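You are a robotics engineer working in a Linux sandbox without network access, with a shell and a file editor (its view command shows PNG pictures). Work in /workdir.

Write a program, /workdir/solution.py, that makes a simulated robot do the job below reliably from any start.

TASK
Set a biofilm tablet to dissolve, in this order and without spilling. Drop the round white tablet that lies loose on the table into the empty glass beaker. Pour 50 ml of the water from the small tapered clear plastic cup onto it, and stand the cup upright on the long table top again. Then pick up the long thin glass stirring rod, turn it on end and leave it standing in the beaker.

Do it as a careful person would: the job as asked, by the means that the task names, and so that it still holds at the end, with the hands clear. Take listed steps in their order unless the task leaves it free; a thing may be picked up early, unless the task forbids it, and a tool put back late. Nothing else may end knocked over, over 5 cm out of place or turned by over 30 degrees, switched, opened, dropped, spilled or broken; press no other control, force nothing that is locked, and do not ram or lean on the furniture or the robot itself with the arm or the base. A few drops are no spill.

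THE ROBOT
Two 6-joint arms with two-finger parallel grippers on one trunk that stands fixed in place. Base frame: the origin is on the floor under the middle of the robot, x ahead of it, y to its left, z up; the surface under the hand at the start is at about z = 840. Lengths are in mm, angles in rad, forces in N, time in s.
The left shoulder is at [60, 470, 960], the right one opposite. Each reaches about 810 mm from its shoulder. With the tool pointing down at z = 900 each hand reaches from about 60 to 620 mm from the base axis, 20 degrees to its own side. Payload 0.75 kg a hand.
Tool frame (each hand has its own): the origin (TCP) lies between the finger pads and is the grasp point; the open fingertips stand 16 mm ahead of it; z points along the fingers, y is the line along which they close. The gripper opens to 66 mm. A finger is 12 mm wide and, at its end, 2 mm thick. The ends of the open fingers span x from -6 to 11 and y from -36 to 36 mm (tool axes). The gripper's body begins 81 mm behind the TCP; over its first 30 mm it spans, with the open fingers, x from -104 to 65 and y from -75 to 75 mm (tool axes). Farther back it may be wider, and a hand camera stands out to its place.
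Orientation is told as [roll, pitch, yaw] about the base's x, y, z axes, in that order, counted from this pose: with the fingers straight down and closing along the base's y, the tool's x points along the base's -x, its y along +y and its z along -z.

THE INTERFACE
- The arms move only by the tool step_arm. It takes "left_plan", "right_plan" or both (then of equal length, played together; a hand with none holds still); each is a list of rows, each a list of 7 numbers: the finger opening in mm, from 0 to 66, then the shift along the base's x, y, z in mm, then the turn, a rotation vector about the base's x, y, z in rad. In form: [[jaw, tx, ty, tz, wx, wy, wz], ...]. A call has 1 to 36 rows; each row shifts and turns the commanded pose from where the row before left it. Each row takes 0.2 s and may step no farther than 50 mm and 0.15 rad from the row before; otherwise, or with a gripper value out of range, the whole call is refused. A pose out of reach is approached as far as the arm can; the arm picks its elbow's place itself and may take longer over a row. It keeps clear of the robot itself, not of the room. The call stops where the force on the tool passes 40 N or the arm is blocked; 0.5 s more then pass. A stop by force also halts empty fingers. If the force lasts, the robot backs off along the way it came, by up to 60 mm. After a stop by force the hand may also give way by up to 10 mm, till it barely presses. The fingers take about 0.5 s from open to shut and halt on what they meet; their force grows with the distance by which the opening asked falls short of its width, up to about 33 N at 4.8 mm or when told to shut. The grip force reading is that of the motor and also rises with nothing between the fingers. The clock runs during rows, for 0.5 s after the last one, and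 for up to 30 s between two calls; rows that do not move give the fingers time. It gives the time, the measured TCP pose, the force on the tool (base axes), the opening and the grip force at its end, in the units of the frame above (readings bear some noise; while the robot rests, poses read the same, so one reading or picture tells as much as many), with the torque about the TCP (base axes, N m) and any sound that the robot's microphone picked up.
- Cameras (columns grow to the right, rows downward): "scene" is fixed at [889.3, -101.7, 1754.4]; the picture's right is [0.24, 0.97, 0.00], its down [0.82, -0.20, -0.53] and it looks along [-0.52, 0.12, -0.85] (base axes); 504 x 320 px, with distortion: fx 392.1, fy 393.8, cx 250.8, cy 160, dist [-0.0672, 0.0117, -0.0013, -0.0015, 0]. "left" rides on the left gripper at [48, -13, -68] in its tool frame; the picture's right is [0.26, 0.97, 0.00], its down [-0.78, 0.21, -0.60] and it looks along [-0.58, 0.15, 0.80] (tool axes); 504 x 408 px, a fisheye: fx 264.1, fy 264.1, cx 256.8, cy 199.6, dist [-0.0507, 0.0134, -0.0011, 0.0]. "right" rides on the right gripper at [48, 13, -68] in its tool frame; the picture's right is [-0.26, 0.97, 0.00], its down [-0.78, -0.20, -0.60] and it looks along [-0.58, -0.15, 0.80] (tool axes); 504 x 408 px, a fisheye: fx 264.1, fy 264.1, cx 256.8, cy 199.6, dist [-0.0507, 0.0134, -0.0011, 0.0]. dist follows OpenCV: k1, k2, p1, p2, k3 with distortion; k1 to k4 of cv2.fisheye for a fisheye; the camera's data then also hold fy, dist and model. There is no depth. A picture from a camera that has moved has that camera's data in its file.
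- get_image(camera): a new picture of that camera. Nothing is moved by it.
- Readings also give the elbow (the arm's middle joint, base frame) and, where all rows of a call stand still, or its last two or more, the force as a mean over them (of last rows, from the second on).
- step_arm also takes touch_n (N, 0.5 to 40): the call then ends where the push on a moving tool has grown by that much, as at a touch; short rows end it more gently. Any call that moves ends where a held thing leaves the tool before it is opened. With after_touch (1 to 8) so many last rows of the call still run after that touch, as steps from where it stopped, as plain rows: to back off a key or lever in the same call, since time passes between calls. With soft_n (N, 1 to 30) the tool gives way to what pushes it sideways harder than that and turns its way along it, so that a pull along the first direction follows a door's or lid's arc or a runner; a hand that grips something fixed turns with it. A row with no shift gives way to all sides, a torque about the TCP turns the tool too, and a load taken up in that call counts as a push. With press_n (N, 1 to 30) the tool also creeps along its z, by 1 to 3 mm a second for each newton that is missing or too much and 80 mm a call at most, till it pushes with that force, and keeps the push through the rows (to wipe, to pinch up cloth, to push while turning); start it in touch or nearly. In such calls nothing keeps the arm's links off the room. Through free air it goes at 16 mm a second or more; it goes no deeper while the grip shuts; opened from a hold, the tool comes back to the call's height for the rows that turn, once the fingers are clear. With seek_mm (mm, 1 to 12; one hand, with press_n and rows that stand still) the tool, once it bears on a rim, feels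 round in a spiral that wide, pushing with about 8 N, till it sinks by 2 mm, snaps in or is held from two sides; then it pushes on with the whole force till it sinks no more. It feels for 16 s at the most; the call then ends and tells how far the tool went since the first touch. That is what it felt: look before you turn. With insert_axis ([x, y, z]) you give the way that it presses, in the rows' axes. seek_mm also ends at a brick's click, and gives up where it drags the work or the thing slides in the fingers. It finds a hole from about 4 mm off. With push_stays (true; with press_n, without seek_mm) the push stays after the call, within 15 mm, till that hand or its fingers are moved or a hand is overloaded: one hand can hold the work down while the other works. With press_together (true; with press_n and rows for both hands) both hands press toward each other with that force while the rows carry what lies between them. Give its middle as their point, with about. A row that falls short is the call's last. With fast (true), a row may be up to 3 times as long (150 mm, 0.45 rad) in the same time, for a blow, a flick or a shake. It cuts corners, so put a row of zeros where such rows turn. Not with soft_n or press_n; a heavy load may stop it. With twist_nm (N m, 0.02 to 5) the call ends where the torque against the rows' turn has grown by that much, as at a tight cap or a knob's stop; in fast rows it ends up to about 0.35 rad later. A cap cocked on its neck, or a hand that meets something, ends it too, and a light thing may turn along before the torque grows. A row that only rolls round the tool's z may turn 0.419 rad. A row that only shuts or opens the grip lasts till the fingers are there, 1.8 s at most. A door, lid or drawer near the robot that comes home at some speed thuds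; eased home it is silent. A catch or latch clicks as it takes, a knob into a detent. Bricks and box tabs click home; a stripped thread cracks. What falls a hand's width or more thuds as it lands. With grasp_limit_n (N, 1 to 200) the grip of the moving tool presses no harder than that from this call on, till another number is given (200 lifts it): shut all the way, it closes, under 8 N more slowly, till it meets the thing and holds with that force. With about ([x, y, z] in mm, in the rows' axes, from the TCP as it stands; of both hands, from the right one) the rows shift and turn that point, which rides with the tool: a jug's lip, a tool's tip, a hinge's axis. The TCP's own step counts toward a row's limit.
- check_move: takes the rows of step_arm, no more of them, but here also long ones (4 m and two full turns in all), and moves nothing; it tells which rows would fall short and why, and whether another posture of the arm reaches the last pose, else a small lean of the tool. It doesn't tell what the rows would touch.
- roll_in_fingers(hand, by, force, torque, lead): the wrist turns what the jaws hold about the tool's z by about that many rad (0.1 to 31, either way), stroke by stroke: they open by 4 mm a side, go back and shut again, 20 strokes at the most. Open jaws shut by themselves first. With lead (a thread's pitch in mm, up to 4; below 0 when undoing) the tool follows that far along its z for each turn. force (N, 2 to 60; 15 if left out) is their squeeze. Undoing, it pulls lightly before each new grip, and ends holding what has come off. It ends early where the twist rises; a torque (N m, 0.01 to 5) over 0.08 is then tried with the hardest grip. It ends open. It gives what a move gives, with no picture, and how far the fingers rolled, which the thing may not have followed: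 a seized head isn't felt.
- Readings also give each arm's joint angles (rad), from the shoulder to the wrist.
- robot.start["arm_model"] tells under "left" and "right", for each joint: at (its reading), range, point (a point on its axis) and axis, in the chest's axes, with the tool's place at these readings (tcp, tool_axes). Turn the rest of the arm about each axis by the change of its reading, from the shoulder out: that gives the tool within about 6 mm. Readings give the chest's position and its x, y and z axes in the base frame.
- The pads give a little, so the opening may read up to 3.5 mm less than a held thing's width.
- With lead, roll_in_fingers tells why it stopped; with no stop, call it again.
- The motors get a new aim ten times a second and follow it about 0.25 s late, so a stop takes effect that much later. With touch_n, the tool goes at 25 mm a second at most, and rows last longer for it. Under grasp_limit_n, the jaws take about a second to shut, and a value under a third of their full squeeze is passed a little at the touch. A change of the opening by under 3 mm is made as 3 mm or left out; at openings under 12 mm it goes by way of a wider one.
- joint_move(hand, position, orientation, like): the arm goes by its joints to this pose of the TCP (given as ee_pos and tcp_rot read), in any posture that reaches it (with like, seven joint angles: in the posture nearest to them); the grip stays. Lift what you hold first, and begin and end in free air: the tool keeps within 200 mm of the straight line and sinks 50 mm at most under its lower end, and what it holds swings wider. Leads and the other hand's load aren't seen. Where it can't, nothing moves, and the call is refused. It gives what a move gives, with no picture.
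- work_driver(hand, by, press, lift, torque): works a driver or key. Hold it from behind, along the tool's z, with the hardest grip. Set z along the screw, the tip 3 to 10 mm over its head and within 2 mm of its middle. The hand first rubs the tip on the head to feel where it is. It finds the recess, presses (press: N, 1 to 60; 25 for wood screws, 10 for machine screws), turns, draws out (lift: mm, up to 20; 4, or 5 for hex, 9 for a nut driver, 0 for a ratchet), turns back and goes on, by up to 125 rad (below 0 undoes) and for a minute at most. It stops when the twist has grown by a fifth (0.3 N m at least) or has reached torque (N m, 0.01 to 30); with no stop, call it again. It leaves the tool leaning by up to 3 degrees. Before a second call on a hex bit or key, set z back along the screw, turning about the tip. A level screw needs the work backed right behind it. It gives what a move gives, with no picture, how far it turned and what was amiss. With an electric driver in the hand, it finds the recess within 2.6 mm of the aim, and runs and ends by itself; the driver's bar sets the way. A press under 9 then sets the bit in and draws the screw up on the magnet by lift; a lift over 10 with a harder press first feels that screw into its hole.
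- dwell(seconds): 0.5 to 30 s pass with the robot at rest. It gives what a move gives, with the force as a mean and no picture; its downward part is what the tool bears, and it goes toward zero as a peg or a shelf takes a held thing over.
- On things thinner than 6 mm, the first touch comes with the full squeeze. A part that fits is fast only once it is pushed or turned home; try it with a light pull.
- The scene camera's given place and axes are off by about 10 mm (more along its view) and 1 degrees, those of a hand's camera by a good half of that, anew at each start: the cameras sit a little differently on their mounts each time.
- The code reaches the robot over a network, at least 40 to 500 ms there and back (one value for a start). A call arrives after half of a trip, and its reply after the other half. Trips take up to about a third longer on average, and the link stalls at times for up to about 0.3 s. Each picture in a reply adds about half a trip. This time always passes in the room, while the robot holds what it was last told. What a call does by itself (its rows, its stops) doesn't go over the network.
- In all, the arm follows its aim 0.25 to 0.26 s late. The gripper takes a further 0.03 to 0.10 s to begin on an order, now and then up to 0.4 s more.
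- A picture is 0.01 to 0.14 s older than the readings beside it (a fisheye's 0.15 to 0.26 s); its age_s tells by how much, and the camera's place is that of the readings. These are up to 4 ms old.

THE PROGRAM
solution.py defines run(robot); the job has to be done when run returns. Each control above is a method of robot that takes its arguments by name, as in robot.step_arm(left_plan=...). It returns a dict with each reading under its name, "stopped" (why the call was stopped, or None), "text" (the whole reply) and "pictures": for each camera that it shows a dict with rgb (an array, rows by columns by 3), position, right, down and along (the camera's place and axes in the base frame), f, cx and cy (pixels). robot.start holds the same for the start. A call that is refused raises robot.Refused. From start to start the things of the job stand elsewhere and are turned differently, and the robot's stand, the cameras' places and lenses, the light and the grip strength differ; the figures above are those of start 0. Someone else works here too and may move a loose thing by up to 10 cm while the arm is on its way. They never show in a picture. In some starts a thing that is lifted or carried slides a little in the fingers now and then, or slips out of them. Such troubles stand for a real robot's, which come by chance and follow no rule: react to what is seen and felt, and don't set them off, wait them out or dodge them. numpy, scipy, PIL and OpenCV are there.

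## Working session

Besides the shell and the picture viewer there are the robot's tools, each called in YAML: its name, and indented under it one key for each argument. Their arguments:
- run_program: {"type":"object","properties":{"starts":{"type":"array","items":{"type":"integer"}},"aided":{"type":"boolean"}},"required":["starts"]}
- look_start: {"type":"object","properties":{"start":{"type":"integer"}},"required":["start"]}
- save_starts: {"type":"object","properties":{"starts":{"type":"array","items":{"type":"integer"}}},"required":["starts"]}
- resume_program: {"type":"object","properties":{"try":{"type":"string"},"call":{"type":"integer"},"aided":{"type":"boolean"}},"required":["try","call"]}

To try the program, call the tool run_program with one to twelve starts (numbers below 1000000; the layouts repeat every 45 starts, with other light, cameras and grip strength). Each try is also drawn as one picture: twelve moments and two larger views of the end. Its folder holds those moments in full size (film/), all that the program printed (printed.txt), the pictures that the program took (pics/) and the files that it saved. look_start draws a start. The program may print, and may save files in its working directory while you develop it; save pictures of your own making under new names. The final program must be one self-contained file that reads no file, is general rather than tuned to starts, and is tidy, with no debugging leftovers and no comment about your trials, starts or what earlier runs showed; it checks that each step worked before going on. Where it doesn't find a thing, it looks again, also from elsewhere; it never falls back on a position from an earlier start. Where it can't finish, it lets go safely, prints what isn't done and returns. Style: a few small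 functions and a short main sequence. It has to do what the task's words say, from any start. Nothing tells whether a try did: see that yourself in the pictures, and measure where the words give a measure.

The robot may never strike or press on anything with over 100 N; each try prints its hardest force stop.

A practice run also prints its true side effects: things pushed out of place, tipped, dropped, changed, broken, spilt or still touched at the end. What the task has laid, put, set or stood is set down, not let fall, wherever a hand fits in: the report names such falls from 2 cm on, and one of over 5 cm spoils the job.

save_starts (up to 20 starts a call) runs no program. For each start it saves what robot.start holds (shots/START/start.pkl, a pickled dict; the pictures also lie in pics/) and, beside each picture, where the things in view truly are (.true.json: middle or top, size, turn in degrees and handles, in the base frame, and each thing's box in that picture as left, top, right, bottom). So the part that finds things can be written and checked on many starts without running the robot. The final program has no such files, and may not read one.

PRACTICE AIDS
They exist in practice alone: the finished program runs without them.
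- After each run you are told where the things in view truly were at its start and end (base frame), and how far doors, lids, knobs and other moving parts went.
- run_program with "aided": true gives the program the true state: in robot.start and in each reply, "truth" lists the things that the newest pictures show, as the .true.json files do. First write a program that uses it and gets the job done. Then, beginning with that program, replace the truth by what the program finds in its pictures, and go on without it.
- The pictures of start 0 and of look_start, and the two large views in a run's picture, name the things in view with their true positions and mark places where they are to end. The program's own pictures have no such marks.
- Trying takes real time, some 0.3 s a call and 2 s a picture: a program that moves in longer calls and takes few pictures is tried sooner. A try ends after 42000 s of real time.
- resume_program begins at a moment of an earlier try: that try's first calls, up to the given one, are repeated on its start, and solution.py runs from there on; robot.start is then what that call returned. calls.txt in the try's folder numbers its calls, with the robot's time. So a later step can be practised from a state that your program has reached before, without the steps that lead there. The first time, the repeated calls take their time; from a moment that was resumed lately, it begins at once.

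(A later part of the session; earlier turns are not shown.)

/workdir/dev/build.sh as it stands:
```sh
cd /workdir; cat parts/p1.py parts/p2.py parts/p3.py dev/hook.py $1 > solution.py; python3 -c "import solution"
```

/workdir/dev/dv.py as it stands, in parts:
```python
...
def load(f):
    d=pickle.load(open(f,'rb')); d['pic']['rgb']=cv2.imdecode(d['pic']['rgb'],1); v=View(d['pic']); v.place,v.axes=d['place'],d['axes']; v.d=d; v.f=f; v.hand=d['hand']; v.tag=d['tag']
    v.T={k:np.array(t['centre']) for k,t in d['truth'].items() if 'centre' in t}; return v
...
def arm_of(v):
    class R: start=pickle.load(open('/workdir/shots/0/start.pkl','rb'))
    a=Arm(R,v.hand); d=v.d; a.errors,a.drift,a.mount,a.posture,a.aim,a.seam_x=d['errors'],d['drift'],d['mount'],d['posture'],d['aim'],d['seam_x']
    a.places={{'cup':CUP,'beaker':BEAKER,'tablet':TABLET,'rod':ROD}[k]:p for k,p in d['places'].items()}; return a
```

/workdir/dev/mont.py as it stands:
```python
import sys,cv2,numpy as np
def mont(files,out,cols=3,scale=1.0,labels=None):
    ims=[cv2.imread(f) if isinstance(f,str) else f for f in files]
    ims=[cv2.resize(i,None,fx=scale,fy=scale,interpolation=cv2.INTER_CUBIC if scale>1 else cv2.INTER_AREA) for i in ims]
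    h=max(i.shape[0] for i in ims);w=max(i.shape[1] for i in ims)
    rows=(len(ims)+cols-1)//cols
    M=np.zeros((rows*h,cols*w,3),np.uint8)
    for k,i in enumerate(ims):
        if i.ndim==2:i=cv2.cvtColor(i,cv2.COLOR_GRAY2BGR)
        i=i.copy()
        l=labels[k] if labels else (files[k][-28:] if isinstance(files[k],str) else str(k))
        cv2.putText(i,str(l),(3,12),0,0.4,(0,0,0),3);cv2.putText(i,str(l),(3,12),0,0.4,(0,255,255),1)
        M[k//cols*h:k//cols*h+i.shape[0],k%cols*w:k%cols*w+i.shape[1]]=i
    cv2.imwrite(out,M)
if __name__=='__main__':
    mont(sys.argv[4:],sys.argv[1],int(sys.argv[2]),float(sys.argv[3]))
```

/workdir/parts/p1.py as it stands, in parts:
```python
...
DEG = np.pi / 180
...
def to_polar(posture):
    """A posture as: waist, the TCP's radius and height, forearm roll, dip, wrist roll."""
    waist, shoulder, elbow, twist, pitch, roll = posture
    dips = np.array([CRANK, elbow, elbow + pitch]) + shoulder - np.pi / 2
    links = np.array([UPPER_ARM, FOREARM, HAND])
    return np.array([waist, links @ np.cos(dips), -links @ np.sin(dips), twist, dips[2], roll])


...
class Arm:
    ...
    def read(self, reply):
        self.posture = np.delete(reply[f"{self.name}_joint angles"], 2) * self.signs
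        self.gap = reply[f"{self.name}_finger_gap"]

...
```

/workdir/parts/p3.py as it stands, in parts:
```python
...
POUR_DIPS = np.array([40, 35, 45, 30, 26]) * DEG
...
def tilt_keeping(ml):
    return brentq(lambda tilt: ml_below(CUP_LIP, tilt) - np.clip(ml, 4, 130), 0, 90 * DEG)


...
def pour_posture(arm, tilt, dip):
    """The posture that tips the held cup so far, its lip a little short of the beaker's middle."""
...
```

```bash
cd /workdir && cat parts/p3.py; cat dev/hook.py; cat dev/none.py
```

```text
# ---------------------------------------------------------------- looking about

# Waist (inward), radius, height, dip and roll: at rest, and for the looks over half the table.
HOME = (5, 270, 280, 90, 0)
SURVEY = [(10, 270, 270, 90, 10), (55, 440, 250, 90, 55), (45, 550, 220, 70, 20),
          (20, 450, 260, 85, -40), (38, 420, 190, 55, -55), (30, 380, 180, 50, 60)]
# Heights at which the hand clears the standing things, and a rod that stands in the beaker.
TRAVEL, ALOFT = 170.0, 340.0
# Distance short of a thing, height, dip and roll from which the hand looks at it, best first.
LOOKOUTS = [(back, TRAVEL, dip, 0) for back, dip in
            [(20, 75), (40, 62), (60, 52), (80, 45), (130, 42), (180, 40), (240, 40)]]
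OVERHEAD = [(back, ALOFT, 35 - back / 12, 160) for back in range(30, 300, 40)]
MOVED = 12.0


def stance(arm, waist, radius, height, dip, roll):
    return from_polar([arm.side * waist * DEG, radius, height + TABLE_Z - SHOULDER_Z, 0, dip * DEG,
                       arm.side * roll * DEG])


def shifted(posture, back, up):
    """The posture with the TCP that much higher and nearer, or nearer still to keep it easy."""
    waist, radius, height, twist, dip, roll = to_polar(posture)
    easy = np.sqrt(max(EASY_REACH ** 2 - (height + up + HAND * np.sin(dip)) ** 2, 0)) + HAND * np.cos(dip)
    return from_polar([waist, min(radius - back, easy), height + up, twist, dip, roll])


def raised(posture, height):
    """The posture with the TCP at least that high over the table."""
    if posture is None:
        return None
    return shifted(posture, 0, max(height + TABLE_Z - SHOULDER_Z - to_polar(posture)[2], 0))


def strain(*postures):
    """How far the postures stretch the elbow past what is easy; endless if one is out of reach."""
    return max(np.inf if posture is None else max(EASY_ELBOW - posture[2], 0) for posture in postures)


def go_home(arm):
    home = stance(arm, *HOME)
    if abs(arm.aim - home).max() > 1e-6:
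        arm.go(raised(arm.posture, TRAVEL), home)
        arm.jump(home)


def find(views, thing, area=WORK_AREA):
    """A round thing's foot, or the rod's two ends, and the score of the match."""
    if thing is ROD:
        return find_rod(views, area)
    return max((find_round(view, thing, area) for view in views), key=lambda match: match[1])


def middle(place):
    return np.atleast_2d(place).mean(0)


def note(arm, thing, place):
    """Remember a place; the other arm keeps its own reckoning of it while that agrees."""
    arm.places[thing] = place
    if norm(middle(arm.other.places.get(thing, np.zeros(3))) - middle(place)) > 30:
        arm.other.places[thing] = place


def forget(arm, thing):
    del arm.places[thing], arm.other.places[thing]


def survey(arms, *things, height=TRAVEL):
    """Where one of the things has no known place, look over the table for all that lack one."""
    if all(thing in arms[0].places for thing in things):
        return
    for arm in arms:
        go_home(arm.other)
        for look in SURVEY:
            arm.go(raised(stance(arm, *look), height))
            arm.look()
        arm.overview = arm.views
        go_home(arm)
    for thing in {TABLET, BEAKER, CUP, ROD} - set(arms[0].places):
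        matches = [(*find(arm.overview, thing), arm) for arm in arms]
        for place, score, arm in sorted(matches, key=lambda match: match[1]):
            if score > thing.match:
                note(arm, thing, place)
    for thing in set(things) - set(arms[0].places):
        raise Trouble(f"the {thing.name} is nowhere to be seen")


def spot(arm, thing):
    """How far the newest picture shows a thing off its last place; endless if it is not seen."""
    last = middle(arm.places[thing])
    place, score = find(arm.views[-1:], thing, around(last, 240 if thing is ROD else 125))
    off = norm(middle(place) - last)
    if score < thing.match * (0.55 if off < MOVED else 1):
        return np.inf
    note(arm, thing, place)
    return off


def look_at(arm, thing, aside, lookouts):
    """Take a picture of a thing's place from the best lookout that the arm reaches with ease."""
    go_home(arm.other)
    out = arm.outward(arm.places[thing])
    place = arm.places[thing] + aside * np.cross(Z, out)
    arm.go(min((arm.solve(place - back * out + height * Z, dip * DEG, arm.side * roll * DEG)
                for back, height, dip, roll in lookouts), key=strain))
    arm.look()


def locate(arm, thing, asides=(0, 0, 90, -90), lookouts=LOOKOUTS):
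    """Go and see exactly where a thing is; if it is not found from any side, forget its place."""
    for aside in asides:
        look_at(arm, thing, aside, lookouts)
        if spot(arm, thing) < 30:
            return
    forget(arm, thing)
    raise Trouble(f"the {thing.name} is gone from its place")


def nearest(arms, thing):
    return min(arms, key=lambda arm: norm(arm.places[thing] - arm.shoulder))


# ---------------------------------------------------------------- taking and bringing

# What a hand holds, the opening it was gripped at, and the place and posture for setting it down.
Load = namedtuple("Load", "thing gap place posture")


def gripper_balls(arm, gap):
    """Balls that cover the gripper: x, y, z in the tool frame, and radius."""
    finger = np.array([[2, 2, 8, 6], [3, 5, -8, 9], [5, 8, -26, 14], [8, 9, -50, 20]]) + [0, gap / 2, 0, 0]
    rail = [[0, y, -97, 24] for y in (-55, -28, 0, 28, 55)]
    body = [[42, 0, -98, 26], [-75, 0, -135, 38], [-30, 0, -140, 42], [0, 0, -200, 42]]
    return np.r_[finger, finger * [1, -1, 1, 1], rail, body, [[*arm.mount[0] - 5 * Z, 20]]]


def clearance(arm, postures, gap, things):
    """The least room, up to 20 mm, that the gripper leaves to the table and to standing things."""
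    if any(posture is None for posture in postures):
        return -np.inf
    balls = gripper_balls(arm, gap)
    centres = np.array([arm.to_room(balls[:, :3], posture) for posture in postures])
    room = [np.where(balls[:, 2] < -40, centres[..., 2] - TABLE_Z, np.inf)]
    for thing in set(things) & set(arm.places):
        way = centres - arm.places[thing]
        beyond = [norm(way[..., :2], axis=-1) - thing.top - 2, way[..., 2] - thing.height - 2]
        room.append(norm(np.maximum(beyond, 0), axis=0))
    return min((np.array(room) - balls[:, 3]).min(), 20)


def choose(arms, options, *things):
    """Pick the best arm, let it see where the things are, and pick its best way anew."""
    def best(candidates):
        ways = [(worth, arm, way) for arm in candidates for worth, way in options(arm)]
        if not ways:
            forget(arms[0], BEAKER)
            raise Trouble("no way to the beaker is within reach and free")
        return max(ways, key=lambda way: way[0])[1:]

    arm, _ = best(arms)
    for thing in things:
        locate(arm, thing)
    return best([arm])


def close_in(arm, thing, jaw, aim, heights):
    """Come down to a thing by stations, aiming anew from a picture at each; give the pictures."""
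    arm.grip(jaw)
    arm.go(raised(aim(heights[0]), TRAVEL))
    for height in heights:
        arm.go(aim(height), speed=80)
        arm.look()
        off = spot(arm, thing)
        if off == np.inf:
            forget(arm, thing)
        neighbours = {BEAKER, CUP} & set(arm.places) - {thing}
        if off > MOVED or any(MOVED < spot(arm, other) < np.inf for other in neighbours):
            raise Trouble(f"things are not where they were around the {thing.name}")
    return arm.views[-len(heights):]


def take(arm, thing, posture, width, force):
    """Grip the thing at this posture and lift it."""
    arm.go(posture, speed=50)
    arm.go(posture, speed=40)
    arm.grip(0, force)
    if abs(arm.gap - width) > 4.5:
        raise Trouble(f"the fingers missed the {thing.name}")
    arm.load = Load(thing, arm.gap, arm.places[thing], posture)
    forget(arm, thing)
    carry(arm, raised(posture, TRAVEL), 70)


def holds(arm):
    return arm.load is not None and arm.gap > arm.load.gap / 2


def carry(arm, posture, speed):
    arm.go(posture, speed=speed)
    if not holds(arm):
        raise Trouble(f"the {arm.load.thing.name} has slipped out of the fingers")


def bring(arm, aims, speed, lookouts=LOOKOUTS):
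    """Look past the load at the beaker, carry the load over it and ease it down to its goal.

    If the beaker's rim is missing there, back off and look whether it has been moved."""
    for again in (False, True, True):
        before = arm.places[BEAKER]
        locate(arm, BEAKER, arm.side * np.array([95, 95, -70]), lookouts)
        above, goal = aims()
        carry(arm, above, speed)
        carry(arm, goal, 45)
        arm.settle(goal)
        arm.look()
        place = arm.places[BEAKER]
        if fit_rim(arm.views[-1], BEAKER, place)[1] > 0.33 or (again and norm(place - before) < MOVED):
            return
        carry(arm, above, 45)
    raise Trouble("the beaker does not stay in its place")


def let_go(arm, by=25):
    """Open the fingers and draw them back along their length."""
    arm.grip(min(arm.gap + by, OPEN))
    arm.load, dip = None, to_polar(arm.posture)[4]
    arm.go(shifted(arm.posture, 80 * np.cos(dip), 80 * np.sin(dip)), speed=60)


def set_down(arm):
    """Carry the load to its place on the table, set it down gently and let go."""
    thing, _, place, down = arm.load
    arm.go(raised(arm.posture, ALOFT if thing is ROD else TRAVEL), raised(down, TRAVEL), speed=100)
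    arm.go(shifted(down, 0, 15), speed=70)
    arm.go(down, speed=25)
    arm.settle(down)
    note(arm, thing, place)
    let_go(arm)


def withdraw(arm):
    """Set down what the hand still holds, open it and go home."""
    if holds(arm):
        set_down(arm)
    if arm.jaw == 0:
        let_go(arm)
    go_home(arm)
    if arm.jaw < OPEN:
        arm.grip(OPEN)


# ---------------------------------------------------------------- the tablet

TIPS = np.array([1.5, 0, 8.0])
TABLET_GRIP = 14.0


def tips_over(arm, thing, height, dip, roll=0.0):
    return arm.solve(arm.places[thing] + height * Z, dip, roll, TIPS)


def over_beaker(arm, dip):
    """Postures with the held tablet above the beaker and at its rim."""
    return [tips_over(arm, BEAKER, BEAKER.height + over, dip) for over in (42, 11)]


def tablet_options(arm):
    """Dip and roll with which the arm takes the tablet, the dip at the beaker, and their worth."""
    drops = {dip: over_beaker(arm, dip) for dip in np.arange(90, 10, -5) * DEG}
    drops = {dip: strain(*way) for dip, way in drops.items() if clearance(arm, way, OPEN, [CUP]) > 2}
    leans = [(90, roll) for roll in range(-90, 91, 15)] + [(dip, 0) for dip in range(85, 30, -5)]
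    for dip, roll in np.array(leans) * DEG:
        postures = [tips_over(arm, TABLET, height, dip, roll) for height in (TABLET_GRIP, 45, 90)]
        room = clearance(arm, [*postures, raised(postures[0], 130)], OPEN, (BEAKER, CUP))
        for drop_dip, stretch in drops.items():
            if room > 2 and -DEG < dip - drop_dip < 47 * DEG:
                awkward = abs(roll) / 2 + 25 * (dip - drop_dip) + 100 * max(stretch, strain(*postures))
                yield room + 3 * dip - awkward, (dip, roll, drop_dip)


def tablet_in_beaker(arm):
    """Whether something white lies on the beaker's floor."""
    locate(arm, BEAKER)
    view, face = arm.views[-1], arm.places[BEAKER] + lattice(*[range(-16, 17, 2)] * 2, [TABLET.height])
    return np.mean((view.at(view.pale, face) > 0.75) & (view.at(view.light[..., 0], face) > -0.45)) > 0.35


def drop_tablet(arms):
    """True if the tablet lies in the beaker; else make one try at it."""
    survey(arms, BEAKER)
    if tablet_in_beaker(nearest(arms, BEAKER)):
        return True
    survey(arms, TABLET)
    arm, (dip, roll, drop_dip) = choose(arms, tablet_options, BEAKER, TABLET)
    close_in(arm, TABLET, OPEN, lambda height: tips_over(arm, TABLET, height, dip, roll), (90, 45))
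    take(arm, TABLET, tips_over(arm, TABLET, TABLET_GRIP, dip, roll), 2 * TABLET.top + 1, 20)
    bring(arm, lambda: over_beaker(arm, drop_dip), 70)
    let_go(arm, 10)


# ---------------------------------------------------------------- the water

PADS = np.array([1.5, 0, 3.0])
CUP_GRIP, POUR_HEIGHT = 44.0, 150.0
# Dips of the fingers that hold the cup, best first; the lower ones reach farther.
POUR_DIPS = np.array([40, 35, 45, 30, 26]) * DEG
# What stays in the cup after a brisk pour, beyond what its shape would keep.
CLINGING_ML = 10.0
ROLL = np.eye(6)[5]


def tilt_keeping(ml):
    return brentq(lambda tilt: ml_below(CUP_LIP, tilt) - np.clip(ml, 4, 130), 0, 90 * DEG)


def up_in_tool(dip, roll=0.0):
    return np.array([-np.cos(dip) * np.cos(roll), np.cos(dip) * np.sin(roll), -np.sin(dip)])


def beside_cup(arm, place, dip, lift=0.0):
    """The posture for gripping a cup at this place, or a higher one, farther back, that looks into it."""
    back, dip = min(lift * 1.25, 70), dip + max(POUR_DIPS[0] - dip, 0) * min(lift / 40, 1)
    return arm.solve(place - back * arm.outward(place) + (CUP_GRIP + lift) * Z, dip, 0, PADS)


def roll_for(arm, tilt, dip):
    """The wrist roll that tips the held cup so far."""
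    return -arm.side * np.arccos(np.clip((np.cos(tilt) - np.sin(dip) ** 2) / np.cos(dip) ** 2, -1, 1))


def pour_posture(arm, tilt, dip):
    """The posture that tips the held cup so far, its lip a little short of the beaker's middle."""
    roll = roll_for(arm, tilt, dip)
    axis, up = up_in_tool(dip), up_in_tool(dip, roll)
    lip = PADS + (CUP_LIP - CUP_GRIP) * axis + cup_bore(CUP_LIP) * unit(axis * (up @ axis) - up)
    aim = lip + 12 * unit(axis - up * (up @ axis))
    return arm.solve(arm.places[BEAKER] + POUR_HEIGHT * Z, dip, roll, aim - up * (up @ (aim - PADS)))


def cup_room(arm, place, dip):
    return clearance(arm, [beside_cup(arm, place, dip, lift) for lift in (0, 20, 40, 70)], OPEN, [BEAKER])


def pour_options(arm, place=None):
    """Dips with which the arm takes the cup and pours from it; their worth is below 0 at a stretch."""
    place = arm.places[CUP] if place is None else place
    for rank, dip in enumerate(POUR_DIPS):
        room = cup_room(arm, place, dip)
        stretch = strain(beside_cup(arm, place, dip), pour_posture(arm, 70 * DEG, dip))
        if room > 3 and stretch < np.inf:
            yield min(room, 10) - rank - 150 * stretch, dip


def gauge_cup(arm, dip):
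    """Come up to the cup, ready to grip it, and tell how many millilitres it holds."""
    views = close_in(arm, CUP, OPEN, lambda lift: beside_cup(arm, arm.places[CUP], dip, lift), (70, 40))
    return water_in_cup([level_scores(view, fit_rim(view, CUP, arm.places[CUP])[0]) for view in views])


def take_cup(arm, dip):
    take(arm, CUP, beside_cup(arm, arm.places[CUP], dip), 2 * cup_bore(CUP_GRIP), 10)


def is_bare(arm, place):
    """Whether the table is free all round a place."""
    rod = np.linspace(*arm.places.get(ROD, np.zeros((2, 3))), 25)
    points = place + lattice(*[range(-50, 51, 2)] * 2, [0]).reshape(51, 51, 3)
    haze, seen = cv2.split(table_mosaic(arm.overview, points))
    return (norm(rod - place, axis=1).min() > 70 and norm(arm.places[BEAKER] - place) > 130
            and seen.all() and cv2.blur(haze, (7, 7)).max() < 0.3)


def hand_cup_over(giver):
    """Stand the cup where the other arm can take it and pour from it."""
    locate(giver, BEAKER)
    locate(giver, CUP)
    spots = lattice(range(300, 541, 40), range(-160, 161, 40), [TABLE_Z])
    for place, dip in product(sorted(spots, key=lambda spot: norm(spot - [400, 0, TABLE_Z])), POUR_DIPS):
        if (is_bare(giver, place) and min(cup_room(giver, at, dip) for at in (giver.places[CUP], place)) > 3
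                and any(pour_options(giver.other, place))):
            gauge_cup(giver, dip)
            take_cup(giver, dip)
            giver.load = giver.load._replace(place=place, posture=beside_cup(giver, place, dip))
            return set_down(giver)
    raise Trouble("the cup cannot be brought to the beaker")


def tip_cup(arm, dip, content, keep):
    """Pour briskly, so that no water runs down the cup's wall, by rolling the wrist alone."""
    ready, peak = tilt_keeping(content) - 12 * DEG, tilt_keeping(keep - CLINGING_ML)
    swing = roll_for(arm, peak, dip) - roll_for(arm, ready, dip)

    def poised():
        posture = pour_posture(arm, peak, dip)
        return (None, None) if posture is None else (posture * (1 - ROLL), posture - swing * ROLL)

    bring(arm, poised, 70, LOOKOUTS[3:])
    strokes = np.linspace(0, swing, max(3, int(abs(swing) / 0.4) + 1) + 1)
    arm.send(arm.aim + np.outer(np.r_[strokes[1:], [swing] * 7, strokes[-2::-1]], ROLL))
    carry(arm, arm.posture * (1 - ROLL), 100)


def pour_water(arms, gauged):
    """True if the cup stands and holds a dose less than at first; else make one try at it."""
    survey(arms, BEAKER, CUP)
    near = nearest(arms, BEAKER)
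    if not any(pour_options(near)) and all(worth < 0 for worth, _ in pour_options(near.other)):
        return hand_cup_over(near.other)
    arm, dip = choose(arms, pour_options, BEAKER, CUP)
    gauged.append(gauge_cup(arm, dip))
    keep = max(gauged[0] - DOSE_ML, 0)
    if gauged[-1] < keep + 4:
        print(f"Poured {gauged[0] - gauged[-1]:.0f} ml.")
        return True
    take_cup(arm, dip)
    tip_cup(arm, dip, gauged[-1], keep)
    set_down(arm)


# ---------------------------------------------------------------- the rod

PINCH = np.array([6.5, 0, 16.0])
ROD_JAW = 32.0
# Toward which side the rod's foot lies, how far from it the grip is, and how the fingers lean
# toward the foot and across the rod.
RodGrip = namedtuple("RodGrip", "toward reach pitch tilt")


def over_rod(arm, grip, height):
    top, foot = sorted(arm.places[ROD], key=lambda end: end @ grip.toward)
    way = unit(foot - top)
    place, out = foot - grip.reach * way, arm.outward(middle(arm.places[ROD]))
    axes = turn(way * grip.tilt) @ turn(np.cross(way, Z) * grip.pitch) @ np.c_[-way, np.cross(Z, way), -Z]
    roll = np.arctan2(np.cross(way, out)[2], way @ out)
    return arm.solve(place + height * Z, np.arccos(axes[:, 2] @ out), roll, PINCH, axes)


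def rod_on_end(arm, grip, dip, roll):
    """Postures with the rod's foot above the beaker, and on the tablet with the rod near the rim."""
    up = np.array([np.cos(grip.pitch), 0, -np.sin(grip.pitch)])
    foot = PINCH + ROD.top * up_in_tool(90 * DEG - grip.pitch) - grip.reach * up
    above = arm.solve(arm.places[BEAKER] + 125 * Z, dip, roll, foot)
    if above is None:
        return None, None
    lean = arm.tool_pose(above)[1] @ up * [1, 1, 0]
    return above, arm.solve(arm.places[BEAKER] + 22 * Z + 16 * unit(lean) - 74 * lean, dip, roll, foot)


def rod_options(arm):
    """Ways to take the rod and to hold it on end in the beaker, and their worth."""
    along = unit(np.diff(arm.places[ROD], axis=0)[0])
    pitches, tilts = np.array([12, 0, 25, 35]) * DEG, np.array([0, 15, -15]) * DEG
    for grip in map(RodGrip._make, product((along, -along), (185, 160), pitches, tilts)):
        postures = [over_rod(arm, grip, height) for height in (0, 40, 130)]
        room = clearance(arm, postures, ROD_JAW, (BEAKER, CUP))
        if room < 3:
            continue
        awkward = (10 * abs(grip.pitch - pitches[0]) + 25 * abs(grip.tilt) + 0.1 * (185 - grip.reach)
                   + 4 * abs(postures[0][3]) + 60 * strain(*postures))
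        for lean, roll in lattice((0, 8, 16), (172, -172, 164)) * DEG:
            hold = (grip, grip.pitch - lean, arm.side * roll)
            held = rod_on_end(arm, *hold)
            least = min(room, clearance(arm, held, OPEN, (BEAKER, CUP)))
            if least > 3:
                yield least - awkward - 20 * np.hypot(lean, np.pi - abs(roll)) - 60 * strain(*held), hold
                if strain(*held) == 0:
                    break


def leaning_rod_score(views, place):
    """How clearly some straight hazy line rises out of the beaker in all of the pictures."""
    angle, lean, skew = lattice(range(0, 360, 3), range(0, 46, 3), range(-18, 19, 6)).T[..., None] * DEG
    up = heading(angle + skew) * np.sin(lean)[..., None] + Z * np.cos(lean)[..., None]
    points = place + 29 * heading(angle) + BEAKER.height * Z + up * np.arange(15, 140, 6.0)[:, None]
    total = seen = 0
    for view in views:
        across = 8 * unit(np.cross(up, view.place - points))
        sides = np.maximum(view.at(view.haze, points + across), view.at(view.haze, points - across))
        bare = (sides < 0.17) * view.at(view.clear, points)
        total += (np.clip((view.at(view.haze, points) - sides) / 0.05, -1, 1) * bare).sum(1)
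        seen += bare.sum(1)
    return (total / (seen + 10)).max()


def rod_in_beaker(arm):
    """Whether the rod is seen to stand in the beaker, from high above it."""
    for aside in (-50, 50):
        look_at(arm, BEAKER, aside, OVERHEAD)
    return leaning_rod_score(arm.views[-2:], arm.places[BEAKER]) > 0.52


def stand_rod(arms):
    """True if the rod stands in the beaker; else make one try at it."""
    survey(arms, BEAKER, height=ALOFT)
    if ROD not in arms[0].places and rod_in_beaker(nearest(arms, BEAKER)):
        return True
    survey(arms, ROD, height=ALOFT)
    arm, hold = choose(arms, rod_options, BEAKER)
    close_in(arm, ROD, ROD_JAW, lambda height: over_rod(arm, hold[0], height), (130, 65))
    take(arm, ROD, over_rod(arm, hold[0], -3), 2 * ROD.top - 1, 25)
    bring(arm, lambda: rod_on_end(arm, *hold), 140)
    let_go(arm, OPEN)
    arm.go(raised(arm.posture, ALOFT), raised(shifted(arm.posture, 140, 0), ALOFT), speed=100)


# ---------------------------------------------------------------- the job

ATTEMPTS = 10


def achieve(step, arms):
    """Repeat a step, each time from empty hands at rest, until it sees its work done."""
    for _ in range(ATTEMPTS):
        try:
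            for arm in arms:
                withdraw(arm)
            if step(arms):
                return True
        except (Trouble, arms[0].robot.Refused) as trouble:
            print(f"Trouble: {trouble}.")
    return False


def run(robot):
    arms = left, right = Arm(robot, "left"), Arm(robot, "right")
    left.other, right.other = right, left
    steps = [("drop the tablet into the beaker", drop_tablet),
             ("pour 50 ml of water and stand the cup back", partial(pour_water, gauged=[])),
             ("stand the rod in the beaker", stand_rod)]
    while steps and achieve(steps[0][1], arms):
        del steps[0]
    undone = [name for name, _ in steps]
    if not achieve(lambda _: True, arms):
        undone.append("take the hands away")
    print(f"Not done: {'; '.join(undone)}." if undone else "Done.")


# DEV HOOK
import pickle as _pk, sys as _sys, os as _os
np.set_printoptions(suppress=True,precision=1,linewidth=200)
_look=Arm.look; _read=Arm.read; _n=[0]; _T=[0.0]; TRUTH={}
_LOG=open('log.txt','a') if _os.path.basename(_os.getcwd())!='workdir' else open(_os.devnull,'w')
def _log(*a): print('%6.1f'%_T[0],*a,file=_LOG,flush=True)
def _note(reply):
    for t in reply.get('truth',[]) or []:
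        TRUTH[t['name'].split()[-1]]=t
def _read2(self,reply):
    _read(self,reply); _T[0]=reply['time_s']; self.force=np.array(reply[self.name+'_wrist_force'])
    odd=[l for l in reply.get('text','').split('\n') if l and not l.startswith(('time_s','left_','right_','chest','left joints allow','right joints allow'))]
    if _T[0] and (reply.get('stopped') or odd): _log('   !!',self.name,odd or reply.get('stopped'),self.posture/DEG,self.force)
class _Spy:
    def __init__(s,r): s.r=r
    def get_image(s,**k):
        g=s.r.get_image(**k); _note(g); s.pic=g['pictures'][k['camera']]; return g
def _look2(self,*a,**k):
    r=self.robot; spy=self.robot=_Spy(r); nf=len(self.fixes); nv=self.views
    try: _look(self,*a,**k)
    finally: self.robot=r
    if self.views is nv: _log('NO VIEW'); return
    v=self.views[-1]
    f=_sys._getframe(1); tag=[]
    while f and len(tag)<4: tag.append(f.f_code.co_name); f=f.f_back
    pic=dict(spy.pic); pic['rgb']=cv2.imencode('.png',np.asarray(pic['rgb']))[1]
    _os.makedirs('views',exist_ok=True); v.n=_n[0]
    if len(self.fixes)==nf: _log('   nofix',v.n,tag[:2],v.place[2].round())
    _pk.dump(dict(pic=pic,place=v.place,axes=v.axes,tool=self.tool_pose(),hand=self.name,gap=self.gap,posture=self.posture,aim=self.aim,tag=tag,t=_T[0],truth=dict(TRUTH),fixed=len(self.fixes)>nf,drift=self.drift,errors=self.errors,mount=self.mount,seam_x=self.seam_x,places={k.name:p for k,p in self.places.items()}),open('views/%03d.pkl'%_n[0],'wb')); _n[0]+=1
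Arm.look=_look2; Arm.read=_read2
def _wrap(name,show):
    f=globals()[name]
    def g(*a,**k):
        r=f(*a,**k); s=show(r,*a,**k)
        if s: _log(name,*s)
        return r
    globals()[name]=g
_wrap('find',lambda r,V,t,area=None:None if r[1]<t.match and _sys._getframe(3).f_code.co_name=='<genexpr>' else (V[-1].n,t.name,middle(r[0])[:2],'%.2f'%r[1],'' if area is None else middle(r[0])[:2]-area.mean(0),_sys._getframe(2).f_code.co_name if area is None else _sys._getframe(3).f_code.co_name))
def _deg(w): return [_deg(x) for x in w] if isinstance(w,tuple) else np.round(w if np.ndim(w) or abs(w)>10 else w/DEG,1).tolist()
_wrap('choose',lambda r,arms,o,*t:(o.__name__,r[0].name,_deg(r[1])))
_wrap('water_in_cup',lambda r,sc:('%.1f'%r,[(round(float(ml_below(LEVELS[ndimage.gaussian_filter1d(s,3).argmax()])),1),round(float(s.max()),2)) for s in sc]))
_wrap('fit_rim',lambda r,v,s,p:(v.n,s.name,r[0]-p,'%.2f'%r[1]))
_wrap('tablet_in_beaker',lambda r,a:(r,))
_wrap('leaning_rod_score',lambda r,V,P:('%.2f'%r,))
_wrap('rod_in_beaker',lambda r,a:(r,))
_wrap('tip_cup',lambda r,a,d,h,k:('holds %.1f keep %.1f peak %.1f'%(h,k,tilt_keeping(k-CLINGING_ML)/DEG),))
_grip=Arm.grip
def _grip2(self,jaw,force=200):
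    _grip(self,jaw,force)
    if jaw==0: _log('grip',self.name,self.gap,self.force,'tcp',self.tool_pose()[0])
Arm.grip=_grip2
_ti=Trouble.__init__
def _tinit(s,*a): _ti(s,*a); _log('TROUBLE',*a)
Trouble.__init__=_tinit
def _save(name,arms,**extra):
    st=[{k:v for k,v in a.__dict__.items() if k not in('robot','other','places','views')} for a in arms]
    pl=[{k.name:v for k,v in a.places.items()} for a in arms]
    _pk.dump((st,pl,extra),open(name+'.pkl','wb')); _log('saved',name)
def _load(path,robot):
    st,pl,extra=_pk.load(open(path,'rb')); arms=[]
    for s,p in zip(st,pl):
        a=Arm.__new__(Arm); a.__dict__.update(s); a.robot=robot; a.views=[]
        a.places={{'cup':CUP,'beaker':BEAKER,'tablet':TABLET,'rod':ROD}[k]:v for k,v in p.items()}; arms.append(a)
    arms[0].other,arms[1].other=arms[1],arms[0]
    return arms,extra
```

```bash
cd /workdir && sh dev/build.sh dev/none.py && ls runs | tail -12 && cat dev/dv.py && df -h . && free -m
```

```text
028_start28
028_start44
028_start5
028_start6
029_start13
029_start2
029_start25
029_start27
029_start42
029_start43
029_start6
029_start9
import sys,os,glob,pickle,time
sys.path[:0]=['/workdir/dev']
from mont import mont
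for _f in ('p1','p2','p3'):
    if os.path.exists(f'/workdir/parts/{_f}.py'): exec(compile(open(f'/workdir/parts/{_f}.py').read(),f'/workdir/parts/{_f}.py','exec'))
np.set_printoptions(suppress=True,precision=1,linewidth=200)
def load(f):
    d=pickle.load(open(f,'rb')); d['pic']['rgb']=cv2.imdecode(d['pic']['rgb'],1); v=View(d['pic']); v.place,v.axes=d['place'],d['axes']; v.d=d; v.f=f; v.hand=d['hand']; v.tag=d['tag']
    v.T={k:np.array(t['centre']) for k,t in d['truth'].items() if 'centre' in t}; return v
def views(run): return [load(f) for f in sorted(glob.glob(f'/workdir/runs/{run}/views/*.pkl'))]
def runs(pat): return sorted(os.path.basename(p) for p in glob.glob(f'/workdir/runs/{pat}'))
def bgr(v): return np.ascontiguousarray(v.rgb[...,::-1].astype(np.uint8))
def crop(v,P,half,zoom=2,curves=(),flip=True):
    c=np.round(v.pixels(np.asarray(P,float))).astype(int); im=cv2.getRectSubPix(bgr(v),(2*half+1,2*half+1),(float(c[0]),float(c[1])))
    im=cv2.resize(im,None,fx=zoom,fy=zoom,interpolation=cv2.INTER_CUBIC)
    for k,C in enumerate(curves):
        for u in (v.pixels(C)-c+half+.5)*zoom-.5: cv2.circle(im,(int(round(u[0])),int(round(u[1]))),1,[(0,255,0),(255,255,0),(0,255,255),(255,0,255)][k%4],-1)
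    return np.ascontiguousarray(im[::-1,::-1]) if flip else im
def plot(x,ys,title='',lo=-.6,hi=1,w=460,h=200):
    im=np.full((h,w,3),255,np.uint8); x=np.asarray(x); px=(x-x[0])/(x[-1]-x[0])*(w-1)
    cv2.line(im,(0,int((hi)/(hi-lo)*h)),(w,int(hi/(hi-lo)*h)),(200,200,200))
    for y,c in zip(ys,[(255,0,0),(0,128,255),(0,0,0),(0,160,0),(200,0,200)]): cv2.polylines(im,[np.c_[px,(hi-np.asarray(y))/(hi-lo)*h].astype(np.int32)],False,c)
    cv2.putText(im,title,(3,h-6),0,.42,(0,0,160)); cv2.rectangle(im,(0,0),(w-1,h-1),(0,0,0)); return im
def arm_of(v):
    class R: start=pickle.load(open('/workdir/shots/0/start.pkl','rb'))
    a=Arm(R,v.hand); d=v.d; a.errors,a.drift,a.mount,a.posture,a.aim,a.seam_x=d['errors'],d['drift'],d['mount'],d['posture'],d['aim'],d['seam_x']
    a.places={{'cup':CUP,'beaker':BEAKER,'tablet':TABLET,'rod':ROD}[k]:p for k,p in d['places'].items()}; return a
Filesystem      Size  Used Avail Use% Mounted on
/dev/vda        252G  2.6G   79G   4% /
               total        used        free      shared  buff/cache   available
Mem:            3984         364        3544          13         298        3619
Swap:              0           0           0
```

run_program:
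  starts: [2,13,27,9]

```text
start 2: the program ran to its end; ended at 497 s after 172 calls; force stops 0; side effects: none; picture: runs/030_start2/film.png
truly, at the start (base frame, mm): pool tablet middle [287.0, 109.0, 850.0], turned -71.0 degrees; lab beaker middle [554.0, -50.0, 887.0], turned 115.0 degrees; dosing cup middle [442.0, 266.0, 874.0], turned -172.0 degrees; patio table top [590.0, -200.0, 840.0], turned -90.0 degrees; stirring rod middle [356.0, -146.0, 843.0], turned -66.0 degrees
truly, at the end (base frame, mm): lab beaker middle [553.0, -50.0, 887.0], turned 115.0 degrees; dosing cup middle [446.0, 264.0, 874.0], turned -161.0 degrees; patio table top [590.0, -200.0, 840.0], turned -90.0 degrees; stirring rod middle [513.0, -67.0, 956.0], turned -154.0 degrees; grout brush middle [314.0, -609.0, 848.0], turned -90.0 degrees; sample cell middle [550.0, -366.0, 872.0], turned -90.0 degrees; sample cell middle [562.0, -404.0, 872.0], turned -90.0 degrees; sample cell middle [574.0, -442.0, 872.0], turned -90.0 degrees; power key middle [560.0, -632.0, 878.0], slid to -0.0 (shut 0.0, open 2.0); zero key middle [560.0, -660.0, 878.0], slid to -0.0 (shut 0.0, open 2.0); biofilm spray trigger middle [560.0, -773.0, 1065.0], turned to -0.0 degrees (shut 0.0, open 20.0); read key middle [560.0, -688.0, 878.0], slid to -0.0 (shut 0.0, open 2.0); turbidity meter middle [610.0, -660.0, 858.0], turned -90.0 degrees; meter hood middle [657.0, -660.0, 904.0], turned to -0.0 degrees (shut 0.0, open 105.0)
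truly, parts that move: power key slides from 0 (shut) to 2 (open) mm: -0 at the start, -0 to -0 on the way, -0 at the end; zero key slides from 0 (shut) to 2 (open) mm: -0 at the start, -0 to -0 on the way, -0 at the end; biofilm spray trigger turns from 0 (shut) to 20 (open) degrees: -0 at the start, -0 to -0 on the way, -0 at the end; read key slides from 0 (shut) to 2 (open) mm: -0 at the start, -0 to -0 on the way, -0 at the end; meter hood turns from 0 (shut) to 105 (open) degrees: -0 at the start, -0 to -0 on the way, -0 at the end
Poured 47 ml.
Done.

start 13: the program ran to its end; ended at 450 s after 137 calls; force stops 0; side effects: dosing cup is still touched; picture: runs/030_start13/film.png
truly, at the start (base frame, mm): pool tablet middle [416.0, 34.0, 850.0], turned 102.0 degrees; lab beaker middle [606.0, 14.0, 887.0], turned 41.0 degrees; dosing cup middle [478.0, 280.0, 874.0], turned -173.0 degrees; patio table top [590.0, -400.0, 840.0], turned -90.0 degrees; stirring rod middle [350.0, -140.0, 843.0], turned -117.0 degrees; sample cell middle [550.0, -333.0, 872.0], turned -90.0 degrees
truly, at the end (base frame, mm): pool tablet middle [609.0, 11.0, 854.0], turned 116.0 degrees; lab beaker middle [606.0, 13.0, 887.0], turned 40.0 degrees; dosing cup middle [482.0, 355.0, 919.0], turned -157.0 degrees; patio table top [590.0, -400.0, 840.0], turned -90.0 degrees; stirring rod middle [350.0, -140.0, 843.0], turned -117.0 degrees; cleaning cloth middle [703.0, 383.0, 843.0], its own corners [[610.0, 480.0, 843.0], [604.0, 296.0, 843.0], [790.0, 289.0, 843.0], [795.0, 473.0, 843.0]], 100% lying open; dipping dish middle [740.0, 210.0, 855.0], turned -90.0 degrees; sample cell middle [562.0, -371.0, 872.0], turned -90.0 degrees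; sample cell middle [574.0, -409.0, 872.0], turned -90.0 degrees; sample cell middle [550.0, -333.0, 872.0], turned -90.0 degrees; vinyl sample middle [750.0, 40.0, 849.0], turned -87.0 degrees; grout brush middle [314.0, -809.0, 848.0], turned -90.0 degrees
Trouble: the left arm stopped: it fell short.
Trouble: row 35 steps farther than a row can; nothing moved.
Trouble: row 29 steps farther than a row can; nothing moved.
Trouble: row 34 steps farther than a row can; nothing moved.
Trouble: row 30 steps farther than a row can; nothing moved.
Trouble: row 34 steps farther than a row can; nothing moved.
Trouble: row 29 steps farther than a row can; nothing moved.
Trouble: row 36 steps farther than a row can; nothing moved.
Trouble: row 29 steps farther than a row can; nothing moved.
Trouble: row 36 steps farther than a row can; nothing moved.
Trouble: row 29 steps farther than a row can; nothing moved.
Trouble: row 1 steps farther than a row can; nothing moved.
Trouble: row 35 steps farther than a row can; nothing moved.
Trouble: row 2 steps farther than a row can; nothing moved.
Trouble: row 36 steps farther than a row can; nothing moved.
Trouble: row 3 steps farther than a row can; nothing moved.
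Trouble: row 35 steps farther than a row can; nothing moved.
Trouble: row 5 steps farther than a row can; nothing moved.
Trouble: row 34 steps farther than a row can; nothing moved.
Trouble: row 2 steps farther than a row can; nothing moved.
Not done: pour 50 ml of water and stand the cup back; stand the rod in the beaker; take the hands away.

start 27: the program ran to its end; ended at 494 s after 168 calls; force stops 0; side effects: none; picture: runs/030_start27/film.png
truly, at the start (base frame, mm): pool tablet middle [468.0, 172.0, 850.0], turned -124.0 degrees; lab beaker middle [540.0, -75.0, 887.0], turned -34.0 degrees; dosing cup middle [600.0, 181.0, 874.0], turned 154.0 degrees; patio table top [640.0, -350.0, 840.0], turned -90.0 degrees; stirring rod middle [418.0, -283.0, 843.0], turned 4.0 degrees; sample cell middle [600.0, -359.0, 872.0], turned -90.0 degrees
truly, at the end (base frame, mm): lab beaker middle [540.0, -76.0, 887.0], turned -34.0 degrees; dosing cup middle [385.0, -3.0, 874.0], turned 126.0 degrees; patio table top [640.0, -350.0, 840.0], turned -90.0 degrees; stirring rod middle [494.0, -86.0, 961.0], turned -165.0 degrees; sample cell middle [600.0, -359.0, 872.0], turned -90.0 degrees; sample cell middle [612.0, -397.0, 872.0], turned -90.0 degrees; sample cell middle [624.0, -435.0, 872.0], turned -90.0 degrees; grout brush middle [364.0, -759.0, 848.0], turned -90.0 degrees
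Poured 51 ml.
Done.

start 9: the program ran to its end; ended at 371 s after 136 calls; force stops 0; side effects: none; picture: runs/030_start9/film.png
truly, at the start (base frame, mm): pool tablet middle [494.0, 169.0, 850.0], turned 12.0 degrees; lab beaker middle [527.0, 40.0, 887.0], turned 160.0 degrees; dosing cup middle [471.0, 299.0, 874.0], turned 144.0 degrees; patio table top [640.0, -250.0, 840.0], turned -90.0 degrees; stirring rod middle [425.0, -175.0, 843.0], turned -148.0 degrees
truly, at the end (base frame, mm): lab beaker middle [524.0, 42.0, 887.0], turned 157.0 degrees; dosing cup middle [468.0, 296.0, 874.0], turned 143.0 degrees; patio table top [640.0, -250.0, 840.0], turned -90.0 degrees; stirring rod middle [495.0, 78.0, 957.0], turned 129.0 degrees; grout brush middle [364.0, -659.0, 848.0], turned -90.0 degrees; sample cell middle [624.0, -337.0, 872.0], turned -90.0 degrees; sample cell middle [612.0, -299.0, 872.0], turned -90.0 degrees; sample cell middle [600.0, -261.0, 872.0], turned -90.0 degrees; power key middle [610.0, -682.0, 878.0], slid to -0.0 (shut 0.0, open 2.0)
truly, parts that move: power key slides from 0 (shut) to 2 (open) mm: -0 at the start, -0 to -0 on the way, -0 at the end
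Poured 46 ml.
Done.
```

```bash
cd /workdir && cut -c1-260 runs/030_start13/log.txt | head -120; tail -20 runs/030_start13/calls.txt | cut -c1-200
```

```text
  80.9 find 5 tablet [413.1  38. ] 0.72  survey
  80.9 find 11 tablet [408.1  32.7] 0.78  survey
  80.9 find 5 cup [474.5 282.5] 0.95  survey
  80.9 find 11 cup [468.6 272.7] 0.49  survey
  80.9 find 5 beaker [602.8  17.6] 0.60  survey
  80.9 find 11 beaker [595.1  12.8] 0.39  survey
  80.9 find 5 rod [ 348.8 -135.8] 0.93  survey
  80.9 find 11 rod [ 343.4 -139.8] 0.98  survey
  97.7 find 12 beaker [601.   15.8] 0.56 [-1.8 -1.8] locate
  97.7 tablet_in_beaker False
 100.0 find 13 beaker [601.4  15.7] 0.53 [ 0.4 -0.1] locate
 103.6 find 14 tablet [413.8  35.4] 0.79 [ 0.7 -2.6] locate
 103.6 choose tablet_options left [45.0, 0.0, 35.0]
 111.1 find 15 tablet [414.3  36.7] 0.58 [0.5 1.3] close_in
 113.6    nofix 16 ['close_in', 'drop_tablet'] 905.0
 113.6 find 16 tablet [412.9  36.5] 0.71 [-1.4 -0.2] close_in
 120.3 grip left 48.1 [ 0.5 -1.3  4.6] tcp [409.4  40.6 858.9]
 126.3 find 17 beaker [603.  15.] 0.46 [ 1.6 -0.7] locate
 136.3 fit_rim 18 beaker [-0.8  0.4  0.2] 0.38
 156.1 find 19 beaker [602.4  15.4] 0.47 [-0.6  0.4] locate
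 156.1 tablet_in_beaker True
 169.2 find 20 beaker [602.3  15. ] 0.50 [-0.1 -0.4] locate
 173.4 find 21 cup [474.7 281.3] 0.96 [ 0.2 -1.2] locate
 173.4 choose pour_options left 26.0
 180.8 find 22 cup [474.3 281.5] 0.95 [-0.4  0.2] close_in
 183.3 find 23 cup [474.4 278.9] 0.56 [ 0.1 -2.6] close_in
 183.3 fit_rim 22 cup [ 1.   2.4 -0.2] 0.84
 183.3 fit_rim 23 cup [0.2 0.2 0. ] 0.65
 183.3 water_in_cup 73.3 [(72.9, 0.86), (74.8, 0.97)]
 191.8 grip left 54.0 [ 1.1 -2.   6.7] tcp [472.5 280.2 886.2]
 199.3 find 24 beaker [603.2  13.8] 0.43 [-4.5  0.7] locate
 214.3 TROUBLE the left arm stopped: it fell short
99 313.0 s step_arm
100 316.0 s step_arm
101 323.8 s step_arm
102 331.6 s step_arm
103 339.7 s step_arm
104 345.7 s step_arm
105 353.5 s step_arm
106 361.3 s step_arm
107 369.4 s step_arm
108 375.3 s step_arm
109 383.1 s step_arm
110 390.9 s step_arm
111 399.0 s step_arm
112 405.1 s step_arm
113 413.0 s step_arm
114 420.8 s step_arm
115 428.9 s step_arm
116 434.8 s step_arm
117 442.5 s step_arm
118 450.3 s step_arm
```

View /workdir/runs/030_start13/film.png

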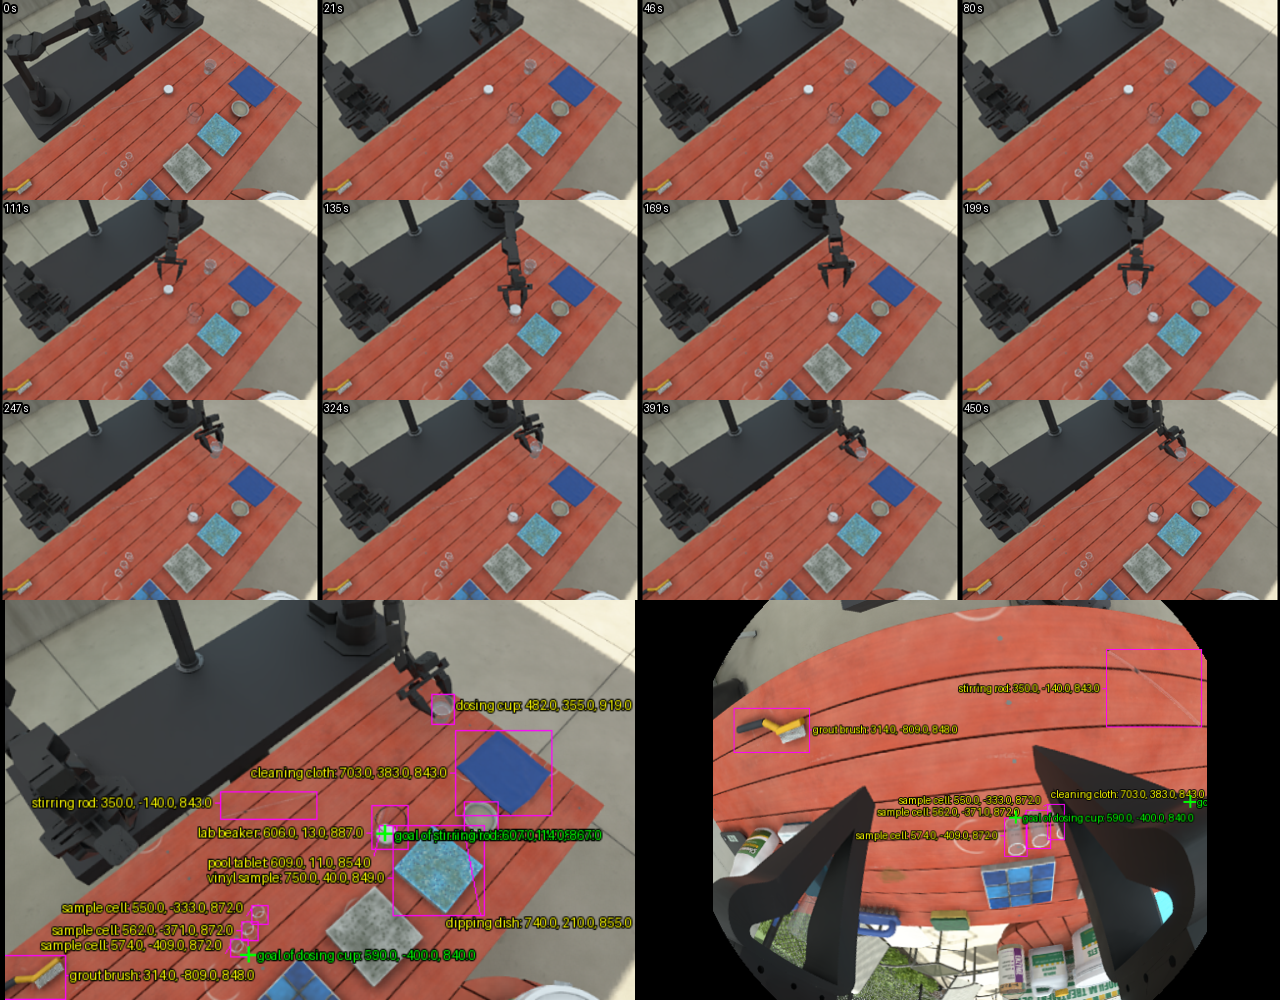

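```bash
cd /workdir && sed -n 55,100p runs/030_start13/calls.txt | tr '\n' ';'; ls runs/030_start13 runs/030_start13/film runs/030_start13/pics | head -80; cat > /tmp/a.py <<'E'
exec(open('/workdir/dev/dv.py').read())
v=load('/workdir/runs/030_start13/views/024.pkl'); a=arm_of(v)
print(v.d['posture']/DEG, v.d['aim']/DEG, a.errors[:12]/DEG, a.errors[12:])
dip=26*DEG
peak=tilt_keeping(23.3-10); ready=tilt_keeping(73.3)-12*DEG
print(peak/DEG,ready/DEG)
for d in POUR_DIPS:
    p=pour_posture(a,peak,d); print(d/DEG, None if p is None else (p/DEG, to_polar(p)), pour_posture(a,70*DEG,d))
E
python3 /tmp/a.py
```

```text
55 136.4 s get_image;56 138.3 s step_arm;57 141.3 s step_arm;58 147.5 s step_arm;59 148.3 s joint_move;60 150.1 s step_arm;61 156.1 s step_arm;62 156.1 s get_image;63 162.3 s step_arm;64 163.1 s joint_move;65 169.2 s step_arm;66 169.2 s get_image;67 173.4 s step_arm;68 173.5 s get_image;69 175.2 s step_arm;70 178.4 s step_arm;71 180.8 s step_arm;72 180.9 s get_image;73 183.3 s step_arm;74 183.3 s get_image;75 187.6 s step_arm;76 189.4 s step_arm;77 191.8 s step_arm;78 195.1 s step_arm;79 199.3 s step_arm;80 199.4 s get_image;81 204.1 s step_arm;82 210.3 s step_arm;83 212.3 s step_arm;84 214.3 s step_arm;85 219.8 s step_arm;86 227.6 s step_arm;87 235.6 s step_arm;88 239.3 s step_arm;89 247.1 s step_arm;90 255.2 s step_arm;91 259.0 s step_arm;92 266.8 s step_arm;93 274.8 s step_arm;94 278.3 s step_arm;95 286.1 s step_arm;96 294.1 s step_arm;97 297.2 s step_arm;98 305.0 s step_arm;99 313.0 s step_arm;100 316.0 s step_arm;runs/030_start13:
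calls.txt
film
film.png
log.txt
pics
printed.txt
solution.py
views

runs/030_start13/film:
00_0s.png
01_21s.png
02_46s.png
03_80s.png
04_111s.png
05_135s.png
06_169s.png
07_199s.png
08_247s.png
09_324s.png
10_391s.png
11_450s.png

runs/030_start13/pics:
000_left.json
000_left.png
000_right.json
000_right.png
000_scene.json
000_scene.png
008_left.json
008_left.png
011_left.json
011_left.png
013_left.json
013_left.png
016_left.json
016_left.png
018_left.json
018_left.png
021_left.json
021_left.png
026_right.json
026_right.png
029_right.json
029_right.png
031_right.json
031_right.png
034_right.json
034_right.png
036_right.json
036_right.png
039_right.json
039_right.png
045_left.json
045_left.png
047_left.json
047_left.png
050_left.json
050_left.png
055_left.json
055_left.png
057_left.json
057_left.png
065_left.json
065_left.png
071_left.json
071_left.png
080_left.json
080_left.png
085_left.json
085_left.png
087_left.json
087_left.png
092_left.json
092_left.png
094_left.json
094_left.png
101_left.json
[-47.4  30.5  66.2  -0.4  40.   -1.9] [-47.5  30.3  64.9  -0.6  40.4  -1.9] [-1.1  0.4 -0.6  3.3 -1.4 -1.3 -0.2  0.6 -0.1 -0.   0.  -0.4] [-1.3 -0.7  0.2 -6.9 -5. ]
71.61405125230615 32.055247670942656
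40.0 None None
35.0 (array([-35.8,  51.7,  35.6,  -0.6,  39.1,  89.5]), array([ -0.6, 732.6,  34.6,  -0. ,   0.6,   1.6])) [-0.6  0.9  0.6 -0.   0.7  1.5]
45.0 None None
29.999999999999996 (array([-35.6,  46.9,  47.6,  -0.3,  27. ,  83.2]), array([ -0.6, 729.1,  34.2,  -0. ,   0.5,   1.5])) [-0.6  0.8  0.8 -0.   0.5  1.4]
26.0 (array([-35.4,  44.6,  54.3,  -0.2,  18.6,  79.4]), array([ -0.6, 726.6,  33.9,  -0. ,   0.5,   1.4])) [-0.6  0.8  1.  -0.   0.3  1.4]
```

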